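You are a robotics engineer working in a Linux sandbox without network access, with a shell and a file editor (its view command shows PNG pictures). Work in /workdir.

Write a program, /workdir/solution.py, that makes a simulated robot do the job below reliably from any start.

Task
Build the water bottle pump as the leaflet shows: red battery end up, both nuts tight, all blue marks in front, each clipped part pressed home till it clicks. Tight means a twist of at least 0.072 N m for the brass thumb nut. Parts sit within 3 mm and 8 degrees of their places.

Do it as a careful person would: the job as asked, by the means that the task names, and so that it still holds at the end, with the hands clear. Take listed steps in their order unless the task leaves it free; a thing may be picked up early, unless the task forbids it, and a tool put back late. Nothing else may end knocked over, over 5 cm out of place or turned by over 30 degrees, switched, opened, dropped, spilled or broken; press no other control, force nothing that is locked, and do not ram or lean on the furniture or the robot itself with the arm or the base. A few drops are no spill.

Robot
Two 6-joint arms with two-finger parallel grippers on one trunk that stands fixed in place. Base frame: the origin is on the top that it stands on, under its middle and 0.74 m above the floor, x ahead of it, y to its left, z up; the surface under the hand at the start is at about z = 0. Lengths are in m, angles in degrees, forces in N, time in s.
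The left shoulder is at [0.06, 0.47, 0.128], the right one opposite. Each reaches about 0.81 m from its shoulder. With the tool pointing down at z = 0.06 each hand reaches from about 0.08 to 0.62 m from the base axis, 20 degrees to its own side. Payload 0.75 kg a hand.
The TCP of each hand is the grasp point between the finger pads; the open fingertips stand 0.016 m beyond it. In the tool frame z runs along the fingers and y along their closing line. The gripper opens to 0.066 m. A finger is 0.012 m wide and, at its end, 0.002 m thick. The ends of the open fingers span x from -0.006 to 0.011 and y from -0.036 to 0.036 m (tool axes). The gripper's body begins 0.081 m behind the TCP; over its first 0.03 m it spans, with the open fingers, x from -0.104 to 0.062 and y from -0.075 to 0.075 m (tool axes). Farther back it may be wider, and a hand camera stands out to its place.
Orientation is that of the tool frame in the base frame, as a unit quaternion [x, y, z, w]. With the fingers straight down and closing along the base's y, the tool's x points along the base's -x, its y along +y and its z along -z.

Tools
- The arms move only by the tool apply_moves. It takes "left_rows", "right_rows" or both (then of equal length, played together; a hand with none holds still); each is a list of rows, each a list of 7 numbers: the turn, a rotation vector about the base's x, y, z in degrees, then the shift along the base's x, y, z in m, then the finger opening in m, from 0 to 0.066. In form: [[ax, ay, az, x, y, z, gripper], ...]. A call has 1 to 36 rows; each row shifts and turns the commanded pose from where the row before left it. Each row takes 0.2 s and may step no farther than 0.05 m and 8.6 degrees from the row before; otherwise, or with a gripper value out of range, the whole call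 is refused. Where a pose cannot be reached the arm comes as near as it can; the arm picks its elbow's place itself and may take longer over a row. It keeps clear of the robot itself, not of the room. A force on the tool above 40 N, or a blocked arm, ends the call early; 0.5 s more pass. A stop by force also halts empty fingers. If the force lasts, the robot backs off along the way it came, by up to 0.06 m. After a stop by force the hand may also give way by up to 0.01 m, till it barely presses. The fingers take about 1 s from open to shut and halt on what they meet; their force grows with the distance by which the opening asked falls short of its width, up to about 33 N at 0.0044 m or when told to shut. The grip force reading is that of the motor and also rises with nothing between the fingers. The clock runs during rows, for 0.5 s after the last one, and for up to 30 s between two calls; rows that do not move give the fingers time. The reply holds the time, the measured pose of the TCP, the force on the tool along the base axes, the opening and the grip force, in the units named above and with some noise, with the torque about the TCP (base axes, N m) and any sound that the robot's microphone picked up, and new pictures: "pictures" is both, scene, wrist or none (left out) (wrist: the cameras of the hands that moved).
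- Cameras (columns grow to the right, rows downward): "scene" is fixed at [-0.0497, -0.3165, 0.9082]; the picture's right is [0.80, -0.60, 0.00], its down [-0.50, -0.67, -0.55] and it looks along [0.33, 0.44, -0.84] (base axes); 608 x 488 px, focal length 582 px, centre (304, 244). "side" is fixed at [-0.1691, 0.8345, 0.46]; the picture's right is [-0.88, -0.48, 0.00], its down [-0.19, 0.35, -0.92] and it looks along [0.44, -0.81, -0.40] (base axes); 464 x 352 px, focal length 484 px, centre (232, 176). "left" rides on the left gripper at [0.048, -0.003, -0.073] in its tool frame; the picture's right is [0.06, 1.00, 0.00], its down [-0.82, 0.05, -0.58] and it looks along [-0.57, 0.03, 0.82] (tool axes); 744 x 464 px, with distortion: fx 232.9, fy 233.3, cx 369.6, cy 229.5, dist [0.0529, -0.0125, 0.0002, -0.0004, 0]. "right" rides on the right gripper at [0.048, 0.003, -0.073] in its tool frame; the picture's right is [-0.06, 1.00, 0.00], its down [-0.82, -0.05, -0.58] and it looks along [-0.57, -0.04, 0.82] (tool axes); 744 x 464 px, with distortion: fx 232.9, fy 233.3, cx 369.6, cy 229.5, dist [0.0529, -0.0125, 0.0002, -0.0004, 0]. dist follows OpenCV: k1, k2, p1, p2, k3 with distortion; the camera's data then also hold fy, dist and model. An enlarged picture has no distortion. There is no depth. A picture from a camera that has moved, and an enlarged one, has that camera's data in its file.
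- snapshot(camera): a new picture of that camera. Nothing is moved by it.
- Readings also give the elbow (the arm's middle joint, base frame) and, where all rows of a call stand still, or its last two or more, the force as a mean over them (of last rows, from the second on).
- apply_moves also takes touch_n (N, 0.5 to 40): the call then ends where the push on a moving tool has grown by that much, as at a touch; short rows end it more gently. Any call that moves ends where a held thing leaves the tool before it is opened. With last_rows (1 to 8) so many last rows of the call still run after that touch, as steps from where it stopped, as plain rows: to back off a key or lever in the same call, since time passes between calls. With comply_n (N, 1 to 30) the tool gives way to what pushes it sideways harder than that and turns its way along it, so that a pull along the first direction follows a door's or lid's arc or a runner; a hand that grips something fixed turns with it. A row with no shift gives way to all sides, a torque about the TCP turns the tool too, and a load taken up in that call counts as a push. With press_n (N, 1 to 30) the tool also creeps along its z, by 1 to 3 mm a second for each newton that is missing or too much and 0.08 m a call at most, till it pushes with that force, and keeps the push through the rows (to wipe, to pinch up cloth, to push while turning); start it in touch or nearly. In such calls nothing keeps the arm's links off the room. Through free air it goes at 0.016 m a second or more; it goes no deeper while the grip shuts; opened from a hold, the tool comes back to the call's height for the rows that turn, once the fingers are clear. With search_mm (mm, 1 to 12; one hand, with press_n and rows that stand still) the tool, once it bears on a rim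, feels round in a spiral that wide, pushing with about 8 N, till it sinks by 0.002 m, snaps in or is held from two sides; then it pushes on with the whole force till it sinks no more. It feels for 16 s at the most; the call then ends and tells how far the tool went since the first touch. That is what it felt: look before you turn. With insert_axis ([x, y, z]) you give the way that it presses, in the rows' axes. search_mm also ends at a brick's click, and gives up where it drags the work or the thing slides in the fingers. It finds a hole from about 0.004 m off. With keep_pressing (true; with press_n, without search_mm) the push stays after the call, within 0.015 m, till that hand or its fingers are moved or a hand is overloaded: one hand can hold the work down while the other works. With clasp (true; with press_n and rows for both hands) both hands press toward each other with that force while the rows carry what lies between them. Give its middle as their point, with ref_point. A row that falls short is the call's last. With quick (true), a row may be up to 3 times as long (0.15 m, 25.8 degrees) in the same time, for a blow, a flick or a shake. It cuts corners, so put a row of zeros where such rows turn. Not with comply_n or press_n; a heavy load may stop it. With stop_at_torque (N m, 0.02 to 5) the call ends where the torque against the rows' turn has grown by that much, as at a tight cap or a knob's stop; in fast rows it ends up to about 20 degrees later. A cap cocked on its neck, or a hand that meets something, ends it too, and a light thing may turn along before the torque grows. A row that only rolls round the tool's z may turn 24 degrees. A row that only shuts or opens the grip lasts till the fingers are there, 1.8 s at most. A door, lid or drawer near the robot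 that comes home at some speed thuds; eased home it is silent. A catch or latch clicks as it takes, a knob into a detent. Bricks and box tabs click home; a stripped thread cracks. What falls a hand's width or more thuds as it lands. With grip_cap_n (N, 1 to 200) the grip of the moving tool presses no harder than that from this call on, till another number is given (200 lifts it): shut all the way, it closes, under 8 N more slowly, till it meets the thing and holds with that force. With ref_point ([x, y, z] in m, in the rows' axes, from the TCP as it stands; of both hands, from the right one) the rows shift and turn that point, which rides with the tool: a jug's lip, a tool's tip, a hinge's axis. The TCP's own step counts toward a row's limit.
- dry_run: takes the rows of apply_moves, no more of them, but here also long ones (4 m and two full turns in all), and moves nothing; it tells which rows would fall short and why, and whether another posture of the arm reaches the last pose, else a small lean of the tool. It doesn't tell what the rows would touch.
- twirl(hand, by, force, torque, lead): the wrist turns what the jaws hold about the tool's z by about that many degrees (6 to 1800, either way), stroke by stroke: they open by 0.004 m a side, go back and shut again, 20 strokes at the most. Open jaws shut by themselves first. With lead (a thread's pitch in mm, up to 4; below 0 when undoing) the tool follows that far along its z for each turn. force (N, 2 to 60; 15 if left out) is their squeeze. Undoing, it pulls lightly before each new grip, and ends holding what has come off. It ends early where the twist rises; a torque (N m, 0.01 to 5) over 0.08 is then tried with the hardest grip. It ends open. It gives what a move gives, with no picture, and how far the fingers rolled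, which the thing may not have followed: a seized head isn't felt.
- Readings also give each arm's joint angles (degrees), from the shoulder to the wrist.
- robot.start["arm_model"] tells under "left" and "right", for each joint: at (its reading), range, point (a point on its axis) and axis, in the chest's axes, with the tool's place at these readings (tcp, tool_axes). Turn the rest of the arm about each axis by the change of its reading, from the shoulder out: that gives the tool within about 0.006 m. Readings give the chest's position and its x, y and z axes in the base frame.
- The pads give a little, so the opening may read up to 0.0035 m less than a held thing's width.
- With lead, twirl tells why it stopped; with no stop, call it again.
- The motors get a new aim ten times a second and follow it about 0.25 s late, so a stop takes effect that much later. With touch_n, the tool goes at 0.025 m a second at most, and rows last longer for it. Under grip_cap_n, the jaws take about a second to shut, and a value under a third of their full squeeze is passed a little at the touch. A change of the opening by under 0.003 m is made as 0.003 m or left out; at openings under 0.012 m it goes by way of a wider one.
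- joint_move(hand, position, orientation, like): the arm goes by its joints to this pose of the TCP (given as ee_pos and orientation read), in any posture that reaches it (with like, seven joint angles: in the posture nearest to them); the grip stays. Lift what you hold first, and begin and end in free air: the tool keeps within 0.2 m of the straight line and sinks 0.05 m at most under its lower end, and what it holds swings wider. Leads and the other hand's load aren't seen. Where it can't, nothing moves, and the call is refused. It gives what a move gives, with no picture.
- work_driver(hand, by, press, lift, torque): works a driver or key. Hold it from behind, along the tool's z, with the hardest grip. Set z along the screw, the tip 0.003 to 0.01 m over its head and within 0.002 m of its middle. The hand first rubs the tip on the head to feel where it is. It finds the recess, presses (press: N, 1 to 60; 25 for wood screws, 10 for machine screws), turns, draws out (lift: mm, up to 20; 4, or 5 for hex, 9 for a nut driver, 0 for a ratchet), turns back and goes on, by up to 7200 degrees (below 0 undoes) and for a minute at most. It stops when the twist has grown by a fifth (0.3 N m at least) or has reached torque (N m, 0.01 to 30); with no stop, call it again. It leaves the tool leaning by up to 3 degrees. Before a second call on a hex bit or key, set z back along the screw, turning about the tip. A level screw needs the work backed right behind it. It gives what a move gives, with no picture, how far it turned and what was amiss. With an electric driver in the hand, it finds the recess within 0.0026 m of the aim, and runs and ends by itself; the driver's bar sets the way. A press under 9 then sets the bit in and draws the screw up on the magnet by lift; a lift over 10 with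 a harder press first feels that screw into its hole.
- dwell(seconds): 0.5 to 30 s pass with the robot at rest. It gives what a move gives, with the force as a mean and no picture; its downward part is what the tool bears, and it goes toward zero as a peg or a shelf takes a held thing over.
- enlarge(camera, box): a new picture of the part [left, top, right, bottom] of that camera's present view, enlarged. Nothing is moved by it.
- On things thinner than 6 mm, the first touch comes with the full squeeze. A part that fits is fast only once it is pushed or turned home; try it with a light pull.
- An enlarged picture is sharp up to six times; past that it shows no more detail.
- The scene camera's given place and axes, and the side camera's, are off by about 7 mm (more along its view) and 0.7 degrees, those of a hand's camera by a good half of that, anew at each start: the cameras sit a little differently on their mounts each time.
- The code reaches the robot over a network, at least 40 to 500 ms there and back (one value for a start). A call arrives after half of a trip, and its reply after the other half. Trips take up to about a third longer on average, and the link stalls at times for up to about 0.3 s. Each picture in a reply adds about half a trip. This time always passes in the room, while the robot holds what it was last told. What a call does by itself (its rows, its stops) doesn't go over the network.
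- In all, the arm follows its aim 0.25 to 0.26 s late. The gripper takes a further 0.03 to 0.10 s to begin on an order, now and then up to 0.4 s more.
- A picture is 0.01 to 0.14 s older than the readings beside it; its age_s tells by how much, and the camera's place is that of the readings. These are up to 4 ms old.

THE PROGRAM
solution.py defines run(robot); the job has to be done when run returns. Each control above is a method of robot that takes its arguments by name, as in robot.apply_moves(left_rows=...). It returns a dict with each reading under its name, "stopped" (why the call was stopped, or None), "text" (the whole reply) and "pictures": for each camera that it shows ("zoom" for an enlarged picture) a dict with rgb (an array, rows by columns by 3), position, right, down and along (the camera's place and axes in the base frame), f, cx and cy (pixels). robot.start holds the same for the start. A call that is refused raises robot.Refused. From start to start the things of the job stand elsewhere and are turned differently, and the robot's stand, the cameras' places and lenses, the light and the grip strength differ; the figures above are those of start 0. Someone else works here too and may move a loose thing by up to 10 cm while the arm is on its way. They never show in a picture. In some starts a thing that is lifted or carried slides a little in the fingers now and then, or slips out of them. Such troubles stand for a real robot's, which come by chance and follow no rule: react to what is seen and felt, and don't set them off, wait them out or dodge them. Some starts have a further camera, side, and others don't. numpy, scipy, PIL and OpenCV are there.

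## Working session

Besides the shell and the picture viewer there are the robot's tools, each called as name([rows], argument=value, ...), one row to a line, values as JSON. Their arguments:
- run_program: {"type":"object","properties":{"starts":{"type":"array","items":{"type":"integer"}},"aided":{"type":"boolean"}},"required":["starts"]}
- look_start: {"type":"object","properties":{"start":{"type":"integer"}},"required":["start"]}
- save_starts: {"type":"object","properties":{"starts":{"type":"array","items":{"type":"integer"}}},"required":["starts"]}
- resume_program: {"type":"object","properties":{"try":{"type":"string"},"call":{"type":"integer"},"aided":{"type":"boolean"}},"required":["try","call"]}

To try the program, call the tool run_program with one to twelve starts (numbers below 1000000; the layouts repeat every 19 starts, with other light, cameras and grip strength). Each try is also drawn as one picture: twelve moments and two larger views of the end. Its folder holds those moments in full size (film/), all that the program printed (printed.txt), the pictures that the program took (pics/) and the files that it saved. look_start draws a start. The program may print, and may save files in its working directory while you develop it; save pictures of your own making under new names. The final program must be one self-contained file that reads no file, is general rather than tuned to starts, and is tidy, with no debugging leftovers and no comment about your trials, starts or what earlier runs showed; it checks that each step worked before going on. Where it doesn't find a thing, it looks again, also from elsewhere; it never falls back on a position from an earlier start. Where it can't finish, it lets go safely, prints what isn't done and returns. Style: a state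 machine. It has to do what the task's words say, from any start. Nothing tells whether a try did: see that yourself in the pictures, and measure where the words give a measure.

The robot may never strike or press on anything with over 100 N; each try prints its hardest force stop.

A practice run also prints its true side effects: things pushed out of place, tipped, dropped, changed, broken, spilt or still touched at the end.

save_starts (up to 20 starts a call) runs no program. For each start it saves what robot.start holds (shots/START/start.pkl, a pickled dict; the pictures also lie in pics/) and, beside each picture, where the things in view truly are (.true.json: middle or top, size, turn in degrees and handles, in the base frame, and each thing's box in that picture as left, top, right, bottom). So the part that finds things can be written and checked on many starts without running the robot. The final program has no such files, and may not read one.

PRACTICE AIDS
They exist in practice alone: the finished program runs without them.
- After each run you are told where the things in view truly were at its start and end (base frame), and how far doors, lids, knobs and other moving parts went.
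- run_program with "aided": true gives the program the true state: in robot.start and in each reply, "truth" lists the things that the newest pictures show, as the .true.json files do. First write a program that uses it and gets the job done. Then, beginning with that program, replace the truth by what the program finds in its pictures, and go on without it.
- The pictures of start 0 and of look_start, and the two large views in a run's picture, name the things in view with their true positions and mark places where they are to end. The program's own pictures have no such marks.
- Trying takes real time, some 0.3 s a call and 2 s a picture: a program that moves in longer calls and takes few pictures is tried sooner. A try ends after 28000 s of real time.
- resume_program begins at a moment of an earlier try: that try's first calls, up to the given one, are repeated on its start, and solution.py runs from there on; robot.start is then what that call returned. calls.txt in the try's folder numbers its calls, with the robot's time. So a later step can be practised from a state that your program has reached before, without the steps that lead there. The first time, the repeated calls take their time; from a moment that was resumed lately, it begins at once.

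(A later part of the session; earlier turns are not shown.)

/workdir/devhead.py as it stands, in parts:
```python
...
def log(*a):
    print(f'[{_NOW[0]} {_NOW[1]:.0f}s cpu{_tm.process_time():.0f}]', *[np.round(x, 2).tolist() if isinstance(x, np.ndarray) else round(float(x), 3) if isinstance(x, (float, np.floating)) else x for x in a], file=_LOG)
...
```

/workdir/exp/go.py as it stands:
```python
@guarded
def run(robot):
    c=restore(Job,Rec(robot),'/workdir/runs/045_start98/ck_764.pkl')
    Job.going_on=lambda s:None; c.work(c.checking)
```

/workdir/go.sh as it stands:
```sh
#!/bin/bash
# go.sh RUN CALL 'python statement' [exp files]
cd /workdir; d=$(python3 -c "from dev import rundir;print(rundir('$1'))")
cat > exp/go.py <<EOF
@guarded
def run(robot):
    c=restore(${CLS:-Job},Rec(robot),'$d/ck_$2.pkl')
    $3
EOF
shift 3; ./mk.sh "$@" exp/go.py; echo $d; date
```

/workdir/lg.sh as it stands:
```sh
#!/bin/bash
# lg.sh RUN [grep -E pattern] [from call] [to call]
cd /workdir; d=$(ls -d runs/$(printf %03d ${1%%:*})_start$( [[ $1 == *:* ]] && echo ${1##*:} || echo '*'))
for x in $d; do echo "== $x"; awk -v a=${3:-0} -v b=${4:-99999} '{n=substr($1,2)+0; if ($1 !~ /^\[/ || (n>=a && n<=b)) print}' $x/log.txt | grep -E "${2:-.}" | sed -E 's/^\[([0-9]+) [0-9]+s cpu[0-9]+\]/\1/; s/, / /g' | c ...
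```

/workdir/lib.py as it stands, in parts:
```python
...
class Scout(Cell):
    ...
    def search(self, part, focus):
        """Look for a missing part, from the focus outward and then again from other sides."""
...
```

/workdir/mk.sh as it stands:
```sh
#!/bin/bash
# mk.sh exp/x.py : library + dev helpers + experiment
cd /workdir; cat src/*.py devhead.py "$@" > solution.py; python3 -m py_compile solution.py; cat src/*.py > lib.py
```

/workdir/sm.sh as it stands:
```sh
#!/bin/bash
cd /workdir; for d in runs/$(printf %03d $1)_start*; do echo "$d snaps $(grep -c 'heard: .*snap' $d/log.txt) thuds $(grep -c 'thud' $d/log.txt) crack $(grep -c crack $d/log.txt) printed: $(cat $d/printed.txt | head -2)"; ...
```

```bash
cd /workdir; ./sm.sh 48 | cut -c1-120; a=$(grep "gauge lid" runs/048_start122/log.txt | head -1 | sed -E 's/^\[([0-9]+).*/\1/'); W=150 ./lg.sh 48:122 'plan|gauge|sink|press|RESULT|snap|pump' $((a-8)) $((a+45)) | head -40
```

```text
runs/048_start106 snaps 6 thuds 0 crack 0 printed: 
runs/048_start111 snaps 6 thuds 0 crack 0 printed: 
   255 TROUBLE the left arm has no clear way
runs/048_start117 snaps 6 thuds 0 crack 0 printed: 
runs/048_start118 snaps 6 thuds 0 crack 0 printed: 
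runs/048_start119 snaps 6 thuds 0 crack 0 printed: 
runs/048_start120 snaps 6 thuds 0 crack 0 printed: 
   166 TROUBLE the left arm has fallen short
runs/048_start121 snaps 6 thuds 0 crack 0 printed: 
runs/048_start122 snaps 6 thuds 0 crack 0 printed: 
   249 TROUBLE stopped in row 5 (left hand): the held thing left the tool; the commanded pose is now the measured one
runs/048_start123 snaps 6 thuds 0 crack 0 printed: 
   341 TROUBLE stopped in row 5 (left hand): the held thing left the tool; the commanded pose is now the measured one
runs/048_start124 snaps 6 thuds 0 crack 0 printed: 
runs/048_start125 snaps 6 thuds 0 crack 0 printed: 
   85 TROUBLE the valve has been moved
   93 TROUBLE the valve was not where it was expected
runs/048_start130 snaps 6 thuds 0 crack 0 printed: 
== runs/048_start122
766 plan lid 0.079 held l(35,8 t0@91 x@89 p0 c0 o3.0)
773 gauge lid [1.0 0.96 0.83] 0.524 525 [-0.17 0.06 0.01 -0.09 0.67 0.19] 55.9
773 pump 0.671 302 [-0.05 0.03 -2.06 -0.24 1.27 -0.12] [0.0 0.0 -0.78 0.46 -1.15 -0.03]
777   sink 4.0 [-0.12 0.24 3.93] [3.2 -6.1 0.8] 
778   sink 4.0 [0.33 -0.2 1.38] [3.9 -5.7 2.2] 
779   press 6 [0.12 0.52 -0.29] [-2.4 1.5 3.3] 
780   press 11 [0.03 0.75 -0.53] [2.3 -3.6 14.9] 
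781   press 16 [0.04 1.1 -0.71] [-1.4 1.4 15.6] 
782    > apply_moves {} None ["left joints allow a turn about the tool's z of: [130.0 -210.0]" 'heard: snap']
788 pump 0.679 246 [0.05 -0.02 0.0 0.03 -0.45 0.28] [0.0 0.0 -2.85 0.22 0.12 -0.12]
788 RESULT lid 0.569 [0.01 -0.16 -0.28 0.24 -0.2 1.17]
795   sink 4.0 [0.06 -0.09 0.97] [2.0 -3.0 9.6] 
796   sink 4.0 [0.1 -0.18 0.92] [1.5 -3.1 10.6] 
797   sink 6.5 [0.32 -0.65 1.08] [0.2 0.4 10.2] 
798   press 8 [-0.27 0.46 1.1] [-2.6 2.0 6.5] 
799   press 14 [0.0 -0.02 0.91] [-0.5 2.3 13.4] 
800   press 20 [-0.02 0.1 0.83] [-1.2 2.2 17.9] 
801   press 25 [-0.02 0.0 0.73] [-1.8 1.4 21.3] 
802   press 30 [-0.04 0.22 0.74] [-2.7 3.6 23.5] 
803   press 34 [-0.13 -0.08 0.44] [1.5 -2.1 33.8] 
809 plan spout 1.82 r(43,-12 t4@-102 x@-62 p90 c0.0 o7.0) r(24,1 t51@103 x@-90 p90 c0.0 o7.0) l(24,4 t40@-90 x@-172 p0 c0.0 o7.0) l(35,11 t0@0 x@-93 p
```

```bash
cd /workdir; ./go.sh 48:122 778 "a=c.holder; c.press(a,a.T,GRIP_PUSHES); rows,a.rows=a.rows,[]; a.wait(1.5); log('dwelt',a.force,a.heard); a.rows=rows; a.send([]); log('relaxed',a.force,a.heard,a.T[2,3]*1000); c.let_go(a); log('opened',a.heard); c.examine(c.arms[1],c.part)"
```

```text
/workdir/runs/048_start122
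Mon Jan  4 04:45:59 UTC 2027
```

resume_program(try="048_start122", call=778)

```text
start 122: the program ran to its end; ended at 1718 s after 12 calls; force stops 0; side effects: none; picture: runs/049_start122/film.png
truly, at the start (base frame, m): red valve middle [0.338, 0.347, 0.017], turned 169.0 degrees; blue battery middle [0.31, 0.185, 0.042], turned -90.0 degrees; white spacer middle [0.31, 0.25, 0.043], turned -90.0 degrees; white spacer middle [0.31, 0.31, 0.043], turned -90.0 degrees; green circuit board middle [0.395, 0.25, 0.027], turned -90.0 degrees; blue lamp ring middle [0.329, -0.284, 0.004], turned -116.0 degrees; pump head middle [0.212, 0.357, 0.02], turned -80.0 degrees; pump motor middle [0.263, 0.163, 0.021], turned 134.0 degrees; brass thumb nut middle [0.24, -0.015, 0.014], turned -90.0 degrees; brass thumb nut middle [0.229, -0.092, 0.014], turned -170.0 degrees; black pump shell middle [0.442, 0.078, 0.038], turned 85.0 degrees; grey pump lid middle [0.32, -0.05, 0.022], turned -90.0 degrees; silver key middle [0.199, -0.136, 0.017], turned 47.0 degrees; steel spout middle [0.442, -0.095, 0.016], turned -150.0 degrees; tea towel middle [0.291, 0.532, 0.02], its own corners [[0.404, 0.457, 0.029], [0.404, 0.606, 0.005], [0.19, 0.606, 0.005], [0.182, 0.461, 0.024]], 25% lying open; white towel tub middle [0.293, 0.53, 0.025], turned -90.0 degrees
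truly, at the end (base frame, m): red valve middle [0.346, 0.095, 0.057], turned 52.0 degrees; blue battery middle [0.345, 0.069, 0.082], turned 46.0 degrees; white spacer middle [0.345, 0.05, 0.082], turned -130.0 degrees; white spacer middle [0.346, 0.119, 0.082], turned 25.0 degrees; green circuit board middle [0.345, 0.085, 0.121], turned -92.0 degrees; blue lamp ring middle [0.329, -0.284, 0.004], turned -116.0 degrees; pump head middle [0.345, 0.096, 0.066], turned 40.0 degrees; pump motor middle [0.345, 0.096, 0.092], turned 76.0 degrees; brass thumb nut middle [0.344, 0.051, 0.123], turned 137.0 degrees; brass thumb nut middle [0.346, 0.119, 0.123], turned 6.0 degrees; black pump shell middle [0.345, 0.085, 0.09], turned -94.0 degrees; grey pump lid middle [0.345, 0.085, 0.146], turned -93.0 degrees; silver key middle [0.199, -0.136, 0.017], turned 47.0 degrees; steel spout middle [0.441, -0.1, 0.015], turned -152.0 degrees; pump base middle [0.345, 0.085, 0.067], turned -91.0 degrees; pump parts board middle [0.325, 0.085, 0.026], turned -90.0 degrees
```

```bash
cd /workdir; cut -c1-170 runs/049_start122/log.txt
```

```text
[779 1697s cpu1]   press 6 [-0.06, 0.7, -0.11] [-1.5, 0.4, 4.0] 
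[780 1698s cpu1]   press 11 [0.07, 0.48, -0.52] [0.6, -0.1, 12.4] 
[781 1700s cpu1]   press 16 [0.26, 0.38, -0.62] [1.5, -3.4, 18.7] 
[782 1702s cpu1]    > dwell {'seconds': 1.5} None []
[782 1702s cpu1] dwelt [2.0, -2.8, 18.1] 
[783 1703s cpu1] relaxed [0.1, 0.2, 3.8]  156.775
[784 1705s cpu1]    > apply_moves {} None ["left joints allow a turn about the tool's z of: [130.0, -210.0]", 'heard: snap']
[785 1706s cpu1] opened snap
[790 1718s cpu2] pump 0.756 247 [0.08, -0.03, -0.38, 0.07, -0.27, 0.05] [0.0, 0.0, -2.85, 0.22, 0.12, -0.12]
[790 1718s cpu2] RESULT lid 0.581 [-0.02, -0.19, 0.08, 0.33, -0.02, 1.05]
```

```bash
cd /workdir; ./go.sh 48:122 778 "a=c.holder; c.press(a,a.T,FIRM_PUSHES); c.let_go(a); log('opened',a.heard); c.examine(c.arms[1],c.part)"
```

```text
/workdir/runs/048_start122
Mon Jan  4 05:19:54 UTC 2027
```

resume_program(try="048_start122", call=778)

```text
start 122: the program ran to its end; ended at 1715 s after 10 calls; force stops 0; side effects: none; picture: runs/050_start122/film.png
truly, at the start (base frame, m): red valve middle [0.338, 0.347, 0.017], turned 169.0 degrees; blue battery middle [0.31, 0.185, 0.042], turned -90.0 degrees; white spacer middle [0.31, 0.25, 0.043], turned -90.0 degrees; white spacer middle [0.31, 0.31, 0.043], turned -90.0 degrees; green circuit board middle [0.395, 0.25, 0.027], turned -90.0 degrees; blue lamp ring middle [0.329, -0.284, 0.004], turned -116.0 degrees; pump head middle [0.212, 0.357, 0.02], turned -80.0 degrees; pump motor middle [0.263, 0.163, 0.021], turned 134.0 degrees; brass thumb nut middle [0.24, -0.015, 0.014], turned -90.0 degrees; brass thumb nut middle [0.229, -0.092, 0.014], turned -170.0 degrees; black pump shell middle [0.442, 0.078, 0.038], turned 85.0 degrees; grey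 pump lid middle [0.32, -0.05, 0.022], turned -90.0 degrees; silver key middle [0.199, -0.136, 0.017], turned 47.0 degrees; steel spout middle [0.442, -0.095, 0.016], turned -150.0 degrees; tea towel middle [0.291, 0.532, 0.02], its own corners [[0.404, 0.457, 0.029], [0.404, 0.606, 0.005], [0.19, 0.606, 0.005], [0.182, 0.461, 0.024]], 25% lying open; white towel tub middle [0.293, 0.53, 0.025], turned -90.0 degrees
truly, at the end (base frame, m): blue lamp ring middle [0.329, -0.284, 0.004], turned -116.0 degrees; black pump shell middle [0.345, 0.085, 0.09], turned -94.0 degrees; grey pump lid middle [0.345, 0.085, 0.145], turned -93.0 degrees; silver key middle [0.199, -0.136, 0.017], turned 47.0 degrees; steel spout middle [0.441, -0.1, 0.015], turned -152.0 degrees; pump base middle [0.345, 0.085, 0.067], turned -91.0 degrees; pump parts board middle [0.325, 0.085, 0.026], turned -90.0 degrees; tea towel middle [0.291, 0.532, 0.02], its own corners [[0.404, 0.457, 0.029], [0.404, 0.606, 0.005], [0.19, 0.606, 0.005], [0.182, 0.461, 0.024]], 25% lying open; white towel tub middle [0.293, 0.53, 0.025], turned -90.0 degrees; bottle pump leaflet middle [0.616, 0.009, 0.133], turned -91.0 degrees; teal vegetable brush middle [0.287, 0.736, 0.012], turned -178.0 degrees; green staff t-shirt middle [0.588, 0.398, 0.048], its own corners (two of the hem, then the upper outer ends) [[0.682, 0.406, 0.008], [0.578, 0.378, 0.006], [0.668, 0.527, 0.016], [0.657, 0.338, 0.005]], the middle of its top edge [0.477, 0.43, 0.008], 12% lying open; grey laundry tub middle [0.58, 0.42, 0.043], turned -90.0 degrees; teal vegetable brush middle [0.287, 0.818, 0.012], turned 176.0 degrees
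```

```bash
cd /workdir; d=$(ls -dt runs/* | head -1); echo $d; cut -c1-170 $d/log.txt
```

```text
runs/050_start122
[779 1697s cpu1]   press 8 [-0.16, 0.66, -0.23] [-1.1, 0.0, 6.4] 
[780 1698s cpu1]   press 14 [-0.05, 0.7, -0.61] [-1.5, 2.0, 12.8] 
[781 1700s cpu1]    > apply_moves {} None ["left joints allow a turn about the tool's z of: [130.0, -210.0]", 'heard: snap']
[781 1700s cpu1]   press 20 [0.25, 0.0, -1.51] [-0.7, 0.3, 18.7] snap
[783 1703s cpu1] opened snap
[788 1714s cpu1] pump 0.653 236 [0.04, 0.04, -0.09, -0.03, -0.41, 0.27] [0.0, 0.0, -2.85, 0.22, 0.12, -0.12]
[788 1714s cpu1] RESULT lid 0.59 [-0.07, -0.09, -0.15, 0.26, -0.66, -0.11]
```

```bash
cd /workdir; python3 - <<'E'
import glob,re
for f in sorted(glob.glob('runs/0[34]*_start*/log.txt')):
    if int(f[5:8]) not in (45,47,48): continue
    L=open(f).read().split('\n');out=[];on=False
    for l in L:
        if 'plan shell' in l and 'held' in l: held=l.split('held')[1][:27]
        if 'STATE releasing shell' in l: on=True;out=[held,'pump %.1f'%pump]
        if m:=re.search(r' pump [\d.]+ \d+ (\[.*?\]) (\[.*?\])',l):
            pump=eval(m[1])[2]+eval(m[2])[2]
            if on: out.append('pump %.1f'%pump)
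        if on:
            if m:=re.search(r'  press (\d+) \[([^\]]*)\].*?(snap)$',l): out.append('p%s*'%m[1])
            if m:=re.search(r'RESULT (\w+) ([\d.]+) (\[.*\])',l):
                out.append('%s %.1f'%(m[1],eval(m[3])[2]))
                if m[1]=='lid': break
    if out: print(f[5:].split('/')[0].replace('_start',':'),' '.join(out)[:130])
E
```

```text
045:100  l(36,10 t16@-91 x@-91 p16  pump -1.8 pump -1.9 shell -4.1 p30* pump -3.9 pump -3.9 lid -0.1
045:101  l(35,4 t30@-91 x@90 p30 c0 pump -1.8 pump -0.4 shell -2.6 p25* pump -2.0 pump -2.1 lid 0.1
045:102  l(33,8 t0@166 x@88 p0 c0 o pump -1.7 pump -1.3 shell -1.2 p25* pump -2.9 p16* pump -2.8 lid -0.6
045:103  l(35,9 t29@-92 x@89 p29 c0 pump -1.7 pump -1.6 shell -2.2 p25* pump -3.8 pump -2.3 lid -0.2
045:104  r(35,3 t31@89 x@-92 p31 c0 pump -1.5 pump -1.5 shell -1.1 p25* pump -1.9 pump -2.2 lid 0.5
045:71  r(33,8 t31@90 x@90 p31 c0  pump -1.0 pump 0.1 shell 1.1 p25* pump 2.0 pump 1.0 lid 0.9
045:76  l(35,9 t30@-91 x@89 p30 c0 pump -1.6 pump -1.3 shell -0.7 p20* pump -3.1 pump -2.3 lid -0.2
045:77  l(34,10 t30@-89 x@91 p30 c pump -1.2 p16* pump -1.1 shell -0.5 pump -1.8 p11* pump -0.5 lid 0.4
045:78  l(34,7 t1@9 x@88 p1 c0 o3. pump -1.2 pump -1.2 shell -2.6 p25* pump -3.1 pump -3.4 lid -0.6
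045:81  r(33,9 t30@89 x@-91 p30 c0 pump -1.1 pump -0.4 shell 1.2 p25* pump 0.3 pump -0.2 lid 0.3
045:98  l(36,9 t30@-92 x@89 p30 c0 pump -1.6 pump -1.1 shell -2.0 p20* pump -2.9 pump -3.2 lid 0.6
045:99  l(35,5 t30@-90 x@90 p30 c0 pump -1.7 pump -1.6 shell -1.2 p25* pump -2.4 pump -1.8 lid -0.4
047:105  l(35,9 t1@176 x@90 p1 c0 o pump -1.7 pump -1.3 shell -0.4 p25* pump -1.5 pump -1.4 lid 2.7
047:107  l(35,3 t0@-81 x@-89 p0 c0  pump -1.7 pump -1.0 shell -0.7 p25* pump -1.1 p16* pump -1.4 lid 0.1
047:108  r(32,9 t31@88 x@-91 p31 c0 pump -1.2 pump -1.1 shell -0.8 p25* pump -1.9 pump -1.3 lid -0.6
047:109  l(35,6 t31@-91 x@89 p31 c0 pump -1.8 pump -0.8 shell -2.2 p25* pump -2.2 p16* pump -2.6 lid 1.2
047:110  l(34,7 t1@-161 x@90 p1 c0  pump -1.4 pump -0.6 shell -2.7 p25* pump -2.7 p16* pump -2.7 lid 0.2
047:112  l(35,2 t15@-88 x@90 p15 c0 pump -1.7 pump -0.7 shell -2.1 p25* pump -1.7 pump -1.7 lid 0.9
047:113  r(35,3 t30@89 x@-91 p30 c0 pump -1.1 pump 0.8 shell -0.4 p25* pump 0.8 pump -0.0 lid 0.8
047:114  r(35,8 t30@89 x@89 p30 c0  pump -1.7 pump -0.8 shell 1.5 p20* pump 0.4 pump 0.1 lid -0.2
047:115  l(33,8 t15@-94 x@89 p15 c0 pump -1.1 pump -0.6 shell -1.3 p25* pump -1.1 p16* pump -0.0 lid -1.4
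047:116  l(35,7 t0@83 x@89 p0 c0 o3 pump -0.1 pump -0.5 shell -1.3 p25* pump -1.2 pump -1.9 lid -0.1
048:106  l(35,8 t1@-125 x@90 p1 c0  pump -1.3 pump -1.2 shell -3.1 p25* pump -2.6 pump -3.2 lid 0.5
048:111  l(34,8 t30@-92 x@89 p30 c0 pump -1.8 pump -1.3 shell -2.3 p25* pump -3.7 pump -4.2 lid 0.2
048:117  r(35,8 t30@89 x@89 p30 c0  pump -1.5 pump -1.7 shell 1.6 p25* pump 0.0 pump -0.3 lid -0.0
048:118  r(35,3 t30@90 x@90 p30 c0  pump -1.3 pump -1.0 shell 0.3 p30* pump -1.1 p16* pump -0.3 lid -0.3
048:119  r(34,9 t31@88 x@-91 p31 c0 pump -1.3 pump -1.0 shell 1.5 p25* pump -0.3 pump -0.7 lid -0.2
048:120  l(34,4 t29@-92 x@88 p29 c0 pump -1.2 pump -1.2 shell -2.4 p25* pump -3.9 p16* pump -3.7 lid -0.2
048:121  l(34,7 t1@8 x@89 p1 c0 o3. pump -1.0 pump -0.5 shell -3.2 p25* pump -2.2 p16* pump -2.1 lid -0.1
048:122  l(35,9 t30@-92 x@89 p30 c0 pump -1.4 pump -0.8 shell -3.2 p25* pump -2.8 pump -2.9 lid -0.3
048:123  r(34,3 t31@89 x@-91 p31 c0 pump -0.9 pump -0.3 shell -1.3 p20* pump -0.7 pump -0.8 lid -0.2
048:124  l(35,9 t1@174 x@90 p1 c0 o pump -1.8 pump -1.3 shell -1.4 p25* pump -2.2 pump -2.4 lid 2.7
048:125  l(35,10 t2@-148 x@89 p2 c0 pump -1.6 pump -1.5 shell -2.8 p25* pump -2.9 p16* pump -3.0 lid -0.0
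048:130  l(33,10 t16@-92 x@-92 p16  pump -1.0 pump -1.1 shell -2.2 p25* pump -3.0 p16* pump -2.8 lid -0.7
```

```bash
cd /workdir && ls && wc -l src/* && cat src/k_job.py
```

```text
__pycache__
aimlog.py
bundle.py
det.py
dev.py
devhead.py
ed.py
exp
fake.py
final.py
final_solution.py
fk
fk0.log
fk1.log
fk_ck.py
go.sh
lg.sh
lib.py
mc
mk.sh
mont.py
pics
runs
sh2.py
shots
show.py
sm.py
sm.sh
solution.py
src
src_ctx10a
src_ctx11a
src_ctx11b
src_ctx12a
src_ctx12b
src_ctx13a
src_ctx13b
src_ctx4
src_ctx5
src_ctx7a
src_ctx7b
src_ctx8a
src_ctx9a
start0
t1.py
t10.py
t11.py
t12.py
t13.py
t14.py
t15.py
t16.py
t17.py
t18.py
t19.py
t2.py
t20.py
t3.py
t30.py
t31.py
t32.py
t33.py
t34.py
t35.py
t4.py
t5.py
t6.py
t7.py
t8.py
t9.py
top.py
tru.py
v
   157 src/a_geom.py
   220 src/b_shapes.py
    49 src/c_parts.py
   127 src/c_tkinds.py
   292 src/d_vision.py
   298 src/e_arm.py
   201 src/f_cell.py
   291 src/g_find.py
   257 src/h_plan.py
   153 src/i_handle.py
   184 src/j_fit.py
   178 src/k_job.py
  2407 total


# ---------------------------------------------------------------------------
# The job as a state machine: each state does its work and returns the next state
# ---------------------------------------------------------------------------

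# What the numerics raise where a picture shows nothing that can be fitted.
FAILED_FITS = (ValueError, IndexError, np.linalg.LinAlgError, cv2.error)


class Job(Fitter):
    PATIENCE = 16

    def __init__(self, robot):
        super().__init__(robot)
        self.setbacks, self.trouble, self.last_seen = 0, None, None

    @property
    def part(self):
        """The part that the leaflet asks for next."""
        return next((part for part in self.parts if not part.fitted), None)

    @property
    def holder(self):
        return next((arm for arm in self.arms if arm.part), None)

    def planner(self):
        return Planner(self, self.part, self.seat(self.part))

    def getting_ready(self):
        picture = self.robot.snapshot(camera="scene")["pictures"]["scene"]
        T = board_guesses(View(picture, camera_pose(picture)))[0].T
        self.lay_out(pose(rot(EZ * rotvec(T)[2]), [*T[:2, 3], BOARD_TOP]))
        for arm in self.arms[::-1]:
            self.park(self.other(arm))
            self.calibrate(arm)
        return self.surveying

    def surveying(self):
        self.survey()
        self.last_seen = self.frame[:3, 3]
        return self.locating

    def locating(self):
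        if self.part.T is None:
            self.search(self.part, self.last_seen)
        self.inspect(self.part)
        return self.taking

    def taking(self):
        """For a part in a corner the hands keep less room to spare."""
        for slack in (0, 4 * MM, 8 * MM):
            self.fence(CLUTTER, slack)
            if shove := self.planner().shove():
                self.shove(self.part, *shove)
                self.setbacks += 0.5
                return self.locating
            if touches := self.planner().plan():
                self.take(self.part, touches[0])
                return self.carrying
        raise Trouble(f"there is no way to bring the {self.part.name} to its seat")

    def carrying(self):
        planner = self.planner()
        touch, *later = planner.plan()[1:] or [planner.laying(self.holder)]
        if touch.at_seat:
            self.insert(touch)
            return self.releasing
        self.setbacks += 0.5
        if touch.in_air:
            self.hand_over(touch, later[0])
            return self.carrying
        self.put_down(touch)
        return self.locating

    def releasing(self):
        arm, part = self.holder, self.part
        if part.kind.pushes:
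            self.press(arm, arm.T, FIRM_PUSHES if part.name == "spout" else GRIP_PUSHES)
        self.let_go(arm)
        part.secured |= bool(part.kind.pushes) and arm.clicked
        self.setbacks += 0.5
        return self.checking

    def checking(self):
        """A part that has not clicked, or still stands proud, is pushed again, three times at the most."""
        part, (left, right) = self.part, self.arms
        seen = self.examine(right, part) or self.examine(left, part)
        if not (seen or part.secured):
            return self.locating
        if part.name == "nut":
            return self.screwing
        proud = seen and (part.T - self.seat(part))[2, 3] > 0.4 * MM
        if not part.kind.pushes or part.secured and not proud or part.pushed == 3:
            return self.going_on
        part.pushed += 1
        return self.squaring if part.name == "spout" else self.clipping

    def screwing(self):
        self.part.secured = self.screw_down(self.part)
        if not self.part.secured:
            raise Trouble("the nut does not get tight")
        return self.going_on

    def clipping(self):
        self.part.secured |= self.push_home(self.part)
        return self.going_on if self.part.secured else self.checking

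    def squaring(self):
        self.square_up(self.part)
        return self.releasing

    def going_on(self):
        part = self.part
        part.T, part.fitted = self.seat(part), True
        self.setbacks, self.doubted, self.last_seen = 0, [], self.frame[:3, 3]
        for arm in self.arms:
            arm.snags = []
        self.fence(CLUTTER)
        return self.locating if self.part else self.finishing

    def finishing(self):
        for arm in self.arms:
            self.park(arm)

    def recovering(self):
        """Get the hands clear, see whether they still hold what they should, and go on from there."""
        if self.last_seen is None:
            return self.getting_ready
        for arm in sorted(self.arms, key=lambda arm: bool(arm.part)):
            arm.snags += [arm.calibration.tool(arm.goal)] * (3 if arm.astray else 1)
            arm.wait(1.2 if arm.part else 0.5)
            if arm.part and arm.width < 0.5 * MM:
                self.last_seen, arm.part.T, arm.part = arm.load.middle, None, None
            was_letting_go = arm.part and arm.opening > 0
            caught_something = not arm.part and arm.opening == 0 and arm.width > 0.5 * MM
            if was_letting_go or caught_something:
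                self.let_go(arm)
            if self.obstacles(arm=arm).arm_gap(arm, arm.q) < 8 * MM:
                arm.trim *= 0
                arm.relax()
                self.back_off(arm, EZ if arm.part else -arm.T[:3, 2], 0.02)
        if self.holder:
            self.measure_hold(self.holder)
            return self.carrying
        if not self.part:
            return self.finishing
        place = self.last_seen if self.part.T is None else self.part.middle
        over_seat = norm((place - self.seat(self.part)[:3, 3])[:2]) < 0.045 and place[2] > 0.05
        return self.checking if over_seat else self.locating

    def giving_up(self):
        """Lay down what is held and take the hands away."""
        while arm := self.holder:
            self.put_down(self.planner().laying(arm))
        return self.finishing

    def work(self, state):
        while state and self.setbacks < self.PATIENCE + 4:
            try:
                trace("STATE", state.__name__, self.part and self.part.name, checkpoint(self, state.__name__))
                state = state()
                if self.setbacks >= self.PATIENCE and state not in (None, self.going_on, self.finishing):
                    state = self.giving_up
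            except (Trouble, self.robot.Refused, *FAILED_FITS) as trouble:
                trace("TROUBLE", trouble if isinstance(trouble, Trouble) else __import__("traceback").format_exc())
                self.setbacks, self.trouble, state = self.setbacks + 1, trouble, self.recovering
        for part in self.parts:
            if part.fitted and part.kind.pushes and not part.secured:
                print(f"The {part.name} was not heard to click.")
        if self.part:
            print(f"Not finished ({self.trouble}). Not fitted:",
                  ", ".join(part.name for part in self.parts if not part.fitted))


def run(robot):
    job = Job(robot)
    job.work(job.getting_ready)
```

```bash
cd /workdir && cat src/j_fit.py; cat final.py; cat sm.sh; cat mk.sh; cat exp/all.py
```

```text
# ---------------------------------------------------------------------------
# Fitting: putting a part into its seat, clipping it in or screwing it down
# ---------------------------------------------------------------------------

PROBES = [np.zeros(3)] * 2 + [rot(EZ * 2.4 * k) @ EX * (1 + 0.1 * k) * MM for k in range(7)]
THREAD, PITCH, TIGHT = 4.2 * MM, 0.7 * MM, 0.072
STROKE, WEIGHING = 336 * DEG, 4.5 * MM
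FREE_STROKES = int(THREAD / PITCH * 2 * np.pi / STROKE)
SPOUT_YAWS = [way * 5 * k ** 1.3 for k in range(9) for way in (1, -1)][1:]
GRIP_PUSHES, FIRM_PUSHES = (6, 11, 16), (8, 14, 20, 25, 30, 34)


class Fitter(Handler):
    def seat(self, part):
        return self.base.T @ part.seat

    def pump_views(self, arm, body, steep=False):
        """Views of the pump together with a body on or over it."""
        low, high = apply(self.base.T, BASE.low[2] * EZ), apply(body.T, [*body.shape.middle[:2], body.shape.high[2]])
        return self.close_ups(arm, body, (low + high) / 2, np.hypot(norm(high - low) / 2, 0.05), steep)

    def measure_pump(self, views, part, screens):
        """Find where the base, with what is clipped to it, has got to in its nest; tell whether it is there."""
        fitted = [other for other in self.parts if other.fitted]
        firm = [self.base, *(other for other in fitted if other.kind.pushes and other.name != "spout")]
        level = self.base.T @ shift(z=part.seat[2, 3] + (self.frame - self.base.T)[2, 3])
        fit = fit_bodies(views, firm, level, spread_of([0.1, 0.1, 1], [1, 1, 0.15]), 3 * MM,
                         [body for body in screens if body not in firm])
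        trace("pump", fit.score, fit.count, twist_between(level, fit.T) / UNITS, twist_between(self.frame, self.base.T) / UNITS)
        if fit.score < 0.25:
            return False
        self.base.T = pose(rot(EZ * rotvec(fit.T)[2]), fit.T[:3, 3]) @ shift(z=-part.seat[2, 3])
        for other in fitted:
            other.T = self.seat(other)
        keep(views, "pump", part.name, self.base.T)
        return True

    def gauge(self, arm):
        """Measure the pump and the part that an arm holds over it, with the help of the other hand's camera."""
        views = self.pump_views(self.other(arm), arm.load)
        self.measure_hold(arm, views)
        return self.measure_pump(views, arm.part, [arm.load, *self.screens(self.other(arm), [])])

    def line_up(self, arm, seat, height):
        """Bring the held part exactly over a pose, a little above the height where it would first touch."""
        goal, point = seat @ inv(arm.hold), arm.hold[:3, 3]
        if arm.joints(np.array([goal, shift(z=(height + 9) * MM) @ goal]))[1].min() < 0:
            raise Trouble(f"the {arm.part.name} is held so that its seat is out of reach")
        for _ in range(4):
            arm.approach(goal, -EZ, height + np.array([9, 6, 3]), point)
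            if norm((arm.load.T - seat)[:2, 3]) < 0.8 * MM:
                break

    def insert(self, touch):
        """Put the held part into its seat; where it catches, lift it and try again a little aside."""
        arm, part = touch.arm, touch.arm.part
        entry, spin = part.kind.entry, inv(self.seat(part)) @ touch.T
        bottom = 3 * MM + THREAD * (part.name == "nut") * 0.85
        self.close_in(arm, touch.tool, -EZ, (entry + 18) * MM, (entry + 12) * MM)
        if not self.gauge(arm):
            raise Trouble("the pump is not where it should be")
        height, pump_hangs_on = entry * MM, False
        for attempt, probe in enumerate(PROBES):
            if attempt in (2, 6) and height < (entry - 4) * MM:
                self.measure_hold(arm)
            elif attempt in (2, 6):
                arm.slide(0.012 * EZ, free=False)
                pump_hangs_on = not self.gauge(arm)
            seat = shift(*probe) @ self.seat(part) @ spin
            self.line_up(arm, seat, min(height / MM, entry))
            arm.heard = ""
            height = self.sink(arm, arm.hold[:3, 3], seat[:3, 3], (2 if part.kind.pushes else -2.5) * MM)
            trace("sunk", part.name, attempt, height / MM)
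            fingers_land = (height < (entry - 1.5) * MM
                            and (attempt > 1 or self.obstacles([part]).hand_gap(arm.T, arm.width) < 0.3 * MM))
            if height < bottom + 1.5 * MM * fingers_land or arm.clicked or pump_hangs_on:
                return
        self.back_off(arm, EZ, (entry + 15) * MM - height)
        raise Trouble(f"the {part.name} does not go into its seat")

    def press(self, arm, T, forces):
        """Push harder and harder till a clip is heard."""
        for force in forces:
            if not arm.clicked:
                arm.bear_down(T, force)
                trace("  press", force, (apply(arm.T, FINGERTIP) - apply(T, FINGERTIP)) / MM, arm.force, arm.heard)
        arm.relax()

    def reach_for(self, part, choices, margin, height):
        """Bring the better placed hand to a height over a seated part, as in one of some grasps; tell arm and pose."""
        spins = SPINS if part.kind.round else SPINS[:1]
        tools = np.array([self.seat(part) @ spin @ grasp.T for spin in spins for grasp in choices])
        obstacles, opening = self.obstacles([part]), choices[0].width + 2 * margin
        crowding = [np.exp(-obstacles.hand_gap(T, opening, 3 * MM) / MM) for T in tools]
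        costs = {arm: posture_costs(arm, tools) + 5 * tilts(tools) ** 2 + crowding for arm in self.arms}
        arm = min(self.arms, key=lambda arm: costs[arm].min())
        tool, arm.opening, arm.heard = tools[costs[arm].argmin()], opening, ""
        self.close_in(arm, tool, -EZ, 0.028, 0.02)
        arm.approach(tool, -EZ, np.linspace(14, height / MM, 3))
        return arm, tool

    def push_home(self, part):
        """Press a part into its clip with the fingertips; tell whether it clicked."""
        arm, tool = self.reach_for(part, part.kind.pushes, 0, 5 * MM)
        self.sink(arm, FINGERTIP, apply(tool, FINGERTIP))
        self.press(arm, tool, FIRM_PUSHES)
        self.back_off(arm, EZ, 0.02)
        return arm.clicked

    def square_up(self, part):
        """Take hold of the spout, which swivels in its seat till it is clipped in, and turn its arm the right way."""
        askew = twist_between(self.seat(part), part.T)[2]
        choices = [replace(grasp, T=turn(EZ, askew / DEG) @ grasp.T) for grasp in part.kind.pushes]
        arm, _ = self.reach_for(part, choices, 7 * MM, 0)
        arm.grip(0)
        arm.roll_to(arm.aim[5] + askew, rows=4)
        arm.part, arm.grasp, arm.hold = part, choices[0], inv(arm.T) @ self.seat(part)

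    def wind_back(self, arm, place):
        """Roll the open fingers back round a nut, and once more if they are not centred on its place by then."""
        for attempt in range(6):
            if attempt:
                arm.queue([np.r_[arm.aim[:5], 0]])
            arm.roll_to(-STROKE / 2)
            miss = place - apply(arm.T, FINGERTIP * EZ)
            trace("  centre", -miss / MM, tilts(arm.T) * 45, arm.force)
            if norm(miss[:2]) > 8 * MM:
                break
            arm.nudge(miss * [0.6, 0.6, 0.45])
            if norm(miss * [1, 1, 0.6]) < (1.7 + 0.15 * attempt) * MM:
                return
        raise Trouble("the fingers do not get round the nut")

    def screw_down(self, part):
        """Run a nut down its thread in whole strokes of the wrist, and then tighten it; tell whether it is tight."""
        arm, tool = self.reach_for(part, part.kind.grasps[:1], 4.5 * MM, 5 * MM)
        opening, place = arm.opening, apply(tool, FINGERTIP * EZ) + 2.5 * MM * EZ
        drags, tight, gripped = [], False, True
        while gripped and not tight and len(drags) < 3 * FREE_STROKES:
            self.wind_back(arm, place)
            drags.append(-arm.torque[2])
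            arm.grip(0)
            arm.nudge(-WEIGHING * EZ)
            part.strokes += 1
            if part.strokes <= FREE_STROKES:
                arm.roll_to(STROKE / 2, stop_at_torque=4 * TIGHT)
            else:
                tight = self.tighten(arm, np.median(drags))
            gripped = arm.width > 9 * MM
            trace("  stroke", arm.q[5] / DEG, (apply(arm.T, FINGERTIP * EZ) - place) / MM, arm.force, arm.torque, arm.width / MM, arm.heard)
            arm.nudge(WEIGHING * EZ)
            arm.grip(opening)
        self.back_off(arm, EZ, 0.025)
        return tight and gripped

    def tighten(self, arm, drag):
        """Roll on step by step till the noisy twist, less the wrist's own drag, is surely over what is asked."""
        excess = 0
        while excess < 2 * TIGHT and arm.aim[5] < STROKE / 2:
            arm.roll_to(min(arm.aim[5] + 14 * DEG, STROKE / 2))
            excess = max(0, excess + arm.torque[2] - drag - 1.3 * TIGHT)
            trace("  tighten", arm.q[5] / DEG, arm.torque[2], drag, arm.width / MM)
        return excess >= 2 * TIGHT

    def examine(self, arm, part):
        """Look how a part sits in the pump; tell whether it is in its seat, but for what fastening it will make up."""
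        body = Body(part.shape, self.seat(part))
        views, screens = self.pump_views(arm, body, steep=part.name == "spout"), self.screens(arm, [part])
        if not self.measure_pump(views, part, [body, *screens]):
            raise Trouble("the pump is not where it should be")
        start = shift(z=THREAD * (part.name == "nut")) @ self.seat(part)
        fits = {yaw: fit_part(views, part.shape, start @ turn(EZ, yaw), spread_of(3, [1.5, 1.5, 3]),
                              5 * MM, screens, guesses=4)
                for yaw in (SPOUT_YAWS if part.name == "spout" else (0,))}
        fit = fits[max(fits, key=lambda yaw: fits[yaw].score * fits[yaw].count ** 0.7 * (300 - abs(yaw)))]
        offset = twist_between(self.seat(part), fit.T)
        trace("RESULT", part.name, fit.score, offset / UNITS)
        keep(views, "result", part.name, fit.T)
        if fit.score < 0.27:
            return False
        part.T = fit.T
        return norm(offset[3:5]) < 3 * MM and offset[5] < (8 if part.name == "nut" or part.kind.pushes else 2.5) * MM
import ast,glob,sys
s=''.join(open(f).read() for f in sorted(glob.glob('/workdir/src/*.py')))
def dev(n): return isinstance(n,ast.Expr) and isinstance(n.value,ast.Call) and getattr(n.value.func,'id','') in ('trace','keep')
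drop=set()
for n in ast.walk(ast.parse(s)):
    if dev(n) or isinstance(n,ast.If) and not n.orelse and all(map(dev,n.body)): drop|=set(range(n.lineno,n.end_lineno+1))
out=''.join(l for i,l in enumerate(s.splitlines(True),1) if i not in drop)
ast.parse(out); open('/workdir/final_solution.py','w').write(out)
# unused names
t=ast.parse(out); import collections,builtins
names=collections.Counter(n.id for n in ast.walk(t) if isinstance(n,ast.Name) and isinstance(n.ctx,ast.Load))
attrs=collections.Counter(n.attr for n in ast.walk(t) if isinstance(n,ast.Attribute) and isinstance(n.ctx,ast.Load))
defs={n.name for n in ast.walk(t) if isinstance(n,(ast.FunctionDef,ast.ClassDef))}|{n.id for n in ast.walk(t) if isinstance(n,ast.Name) and isinstance(n.ctx,ast.Store)}|{n.attr for n in ast.walk(t) if isinstance(n,ast.Attribute) and isinstance(n.ctx,ast.Store)}|{n.arg for n in ast.walk(t) if isinstance(n,ast.arg)}|{a.asname or a.name for n in ast.walk(t) if isinstance(n,(ast.Import,ast.ImportFrom)) for a in n.names}
print('unused:',sorted(d for d in defs if not names[d] and not attrs[d]))
print('undefined:',sorted(n for n in names if n not in defs and not hasattr(builtins,n)))
for f in ast.walk(t):
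    if isinstance(f,ast.FunctionDef):
        st={n.id for n in ast.walk(f) if isinstance(n,ast.Name) and isinstance(n.ctx,ast.Store)}|{a.arg for a in f.args.args}
        ld={n.id for n in ast.walk(f) if isinstance(n,ast.Name) and isinstance(n.ctx,ast.Load)}
        if st-ld-{'_','self'}: print('local unused',f.name,st-ld-{'_','self'})
L=out.splitlines(); print(len(L),'lines;',sum(len(l)>120 for l in L),'over 120; longest',max(map(len,L)))
#!/bin/bash
cd /workdir; for d in runs/$(printf %03d $1)_start*; do echo "$d snaps $(grep -c 'heard: .*snap' $d/log.txt) thuds $(grep -c 'thud' $d/log.txt) crack $(grep -c crack $d/log.txt) printed: $(cat $d/printed.txt | head -2)"; grep -E "TROUBLE|Error" $d/log.txt | sed -E 's/^\[([0-9]+) [0-9]+s cpu[0-9]+\]/   \1/' | cut -c1-140; done
#!/bin/bash
# mk.sh exp/x.py : library + dev helpers + experiment
cd /workdir; cat src/*.py devhead.py "$@" > solution.py; python3 -m py_compile solution.py; cat src/*.py > lib.py
@guarded
def run(robot):
    job = Job(Rec(robot))
    job.work(job.getting_ready)
```

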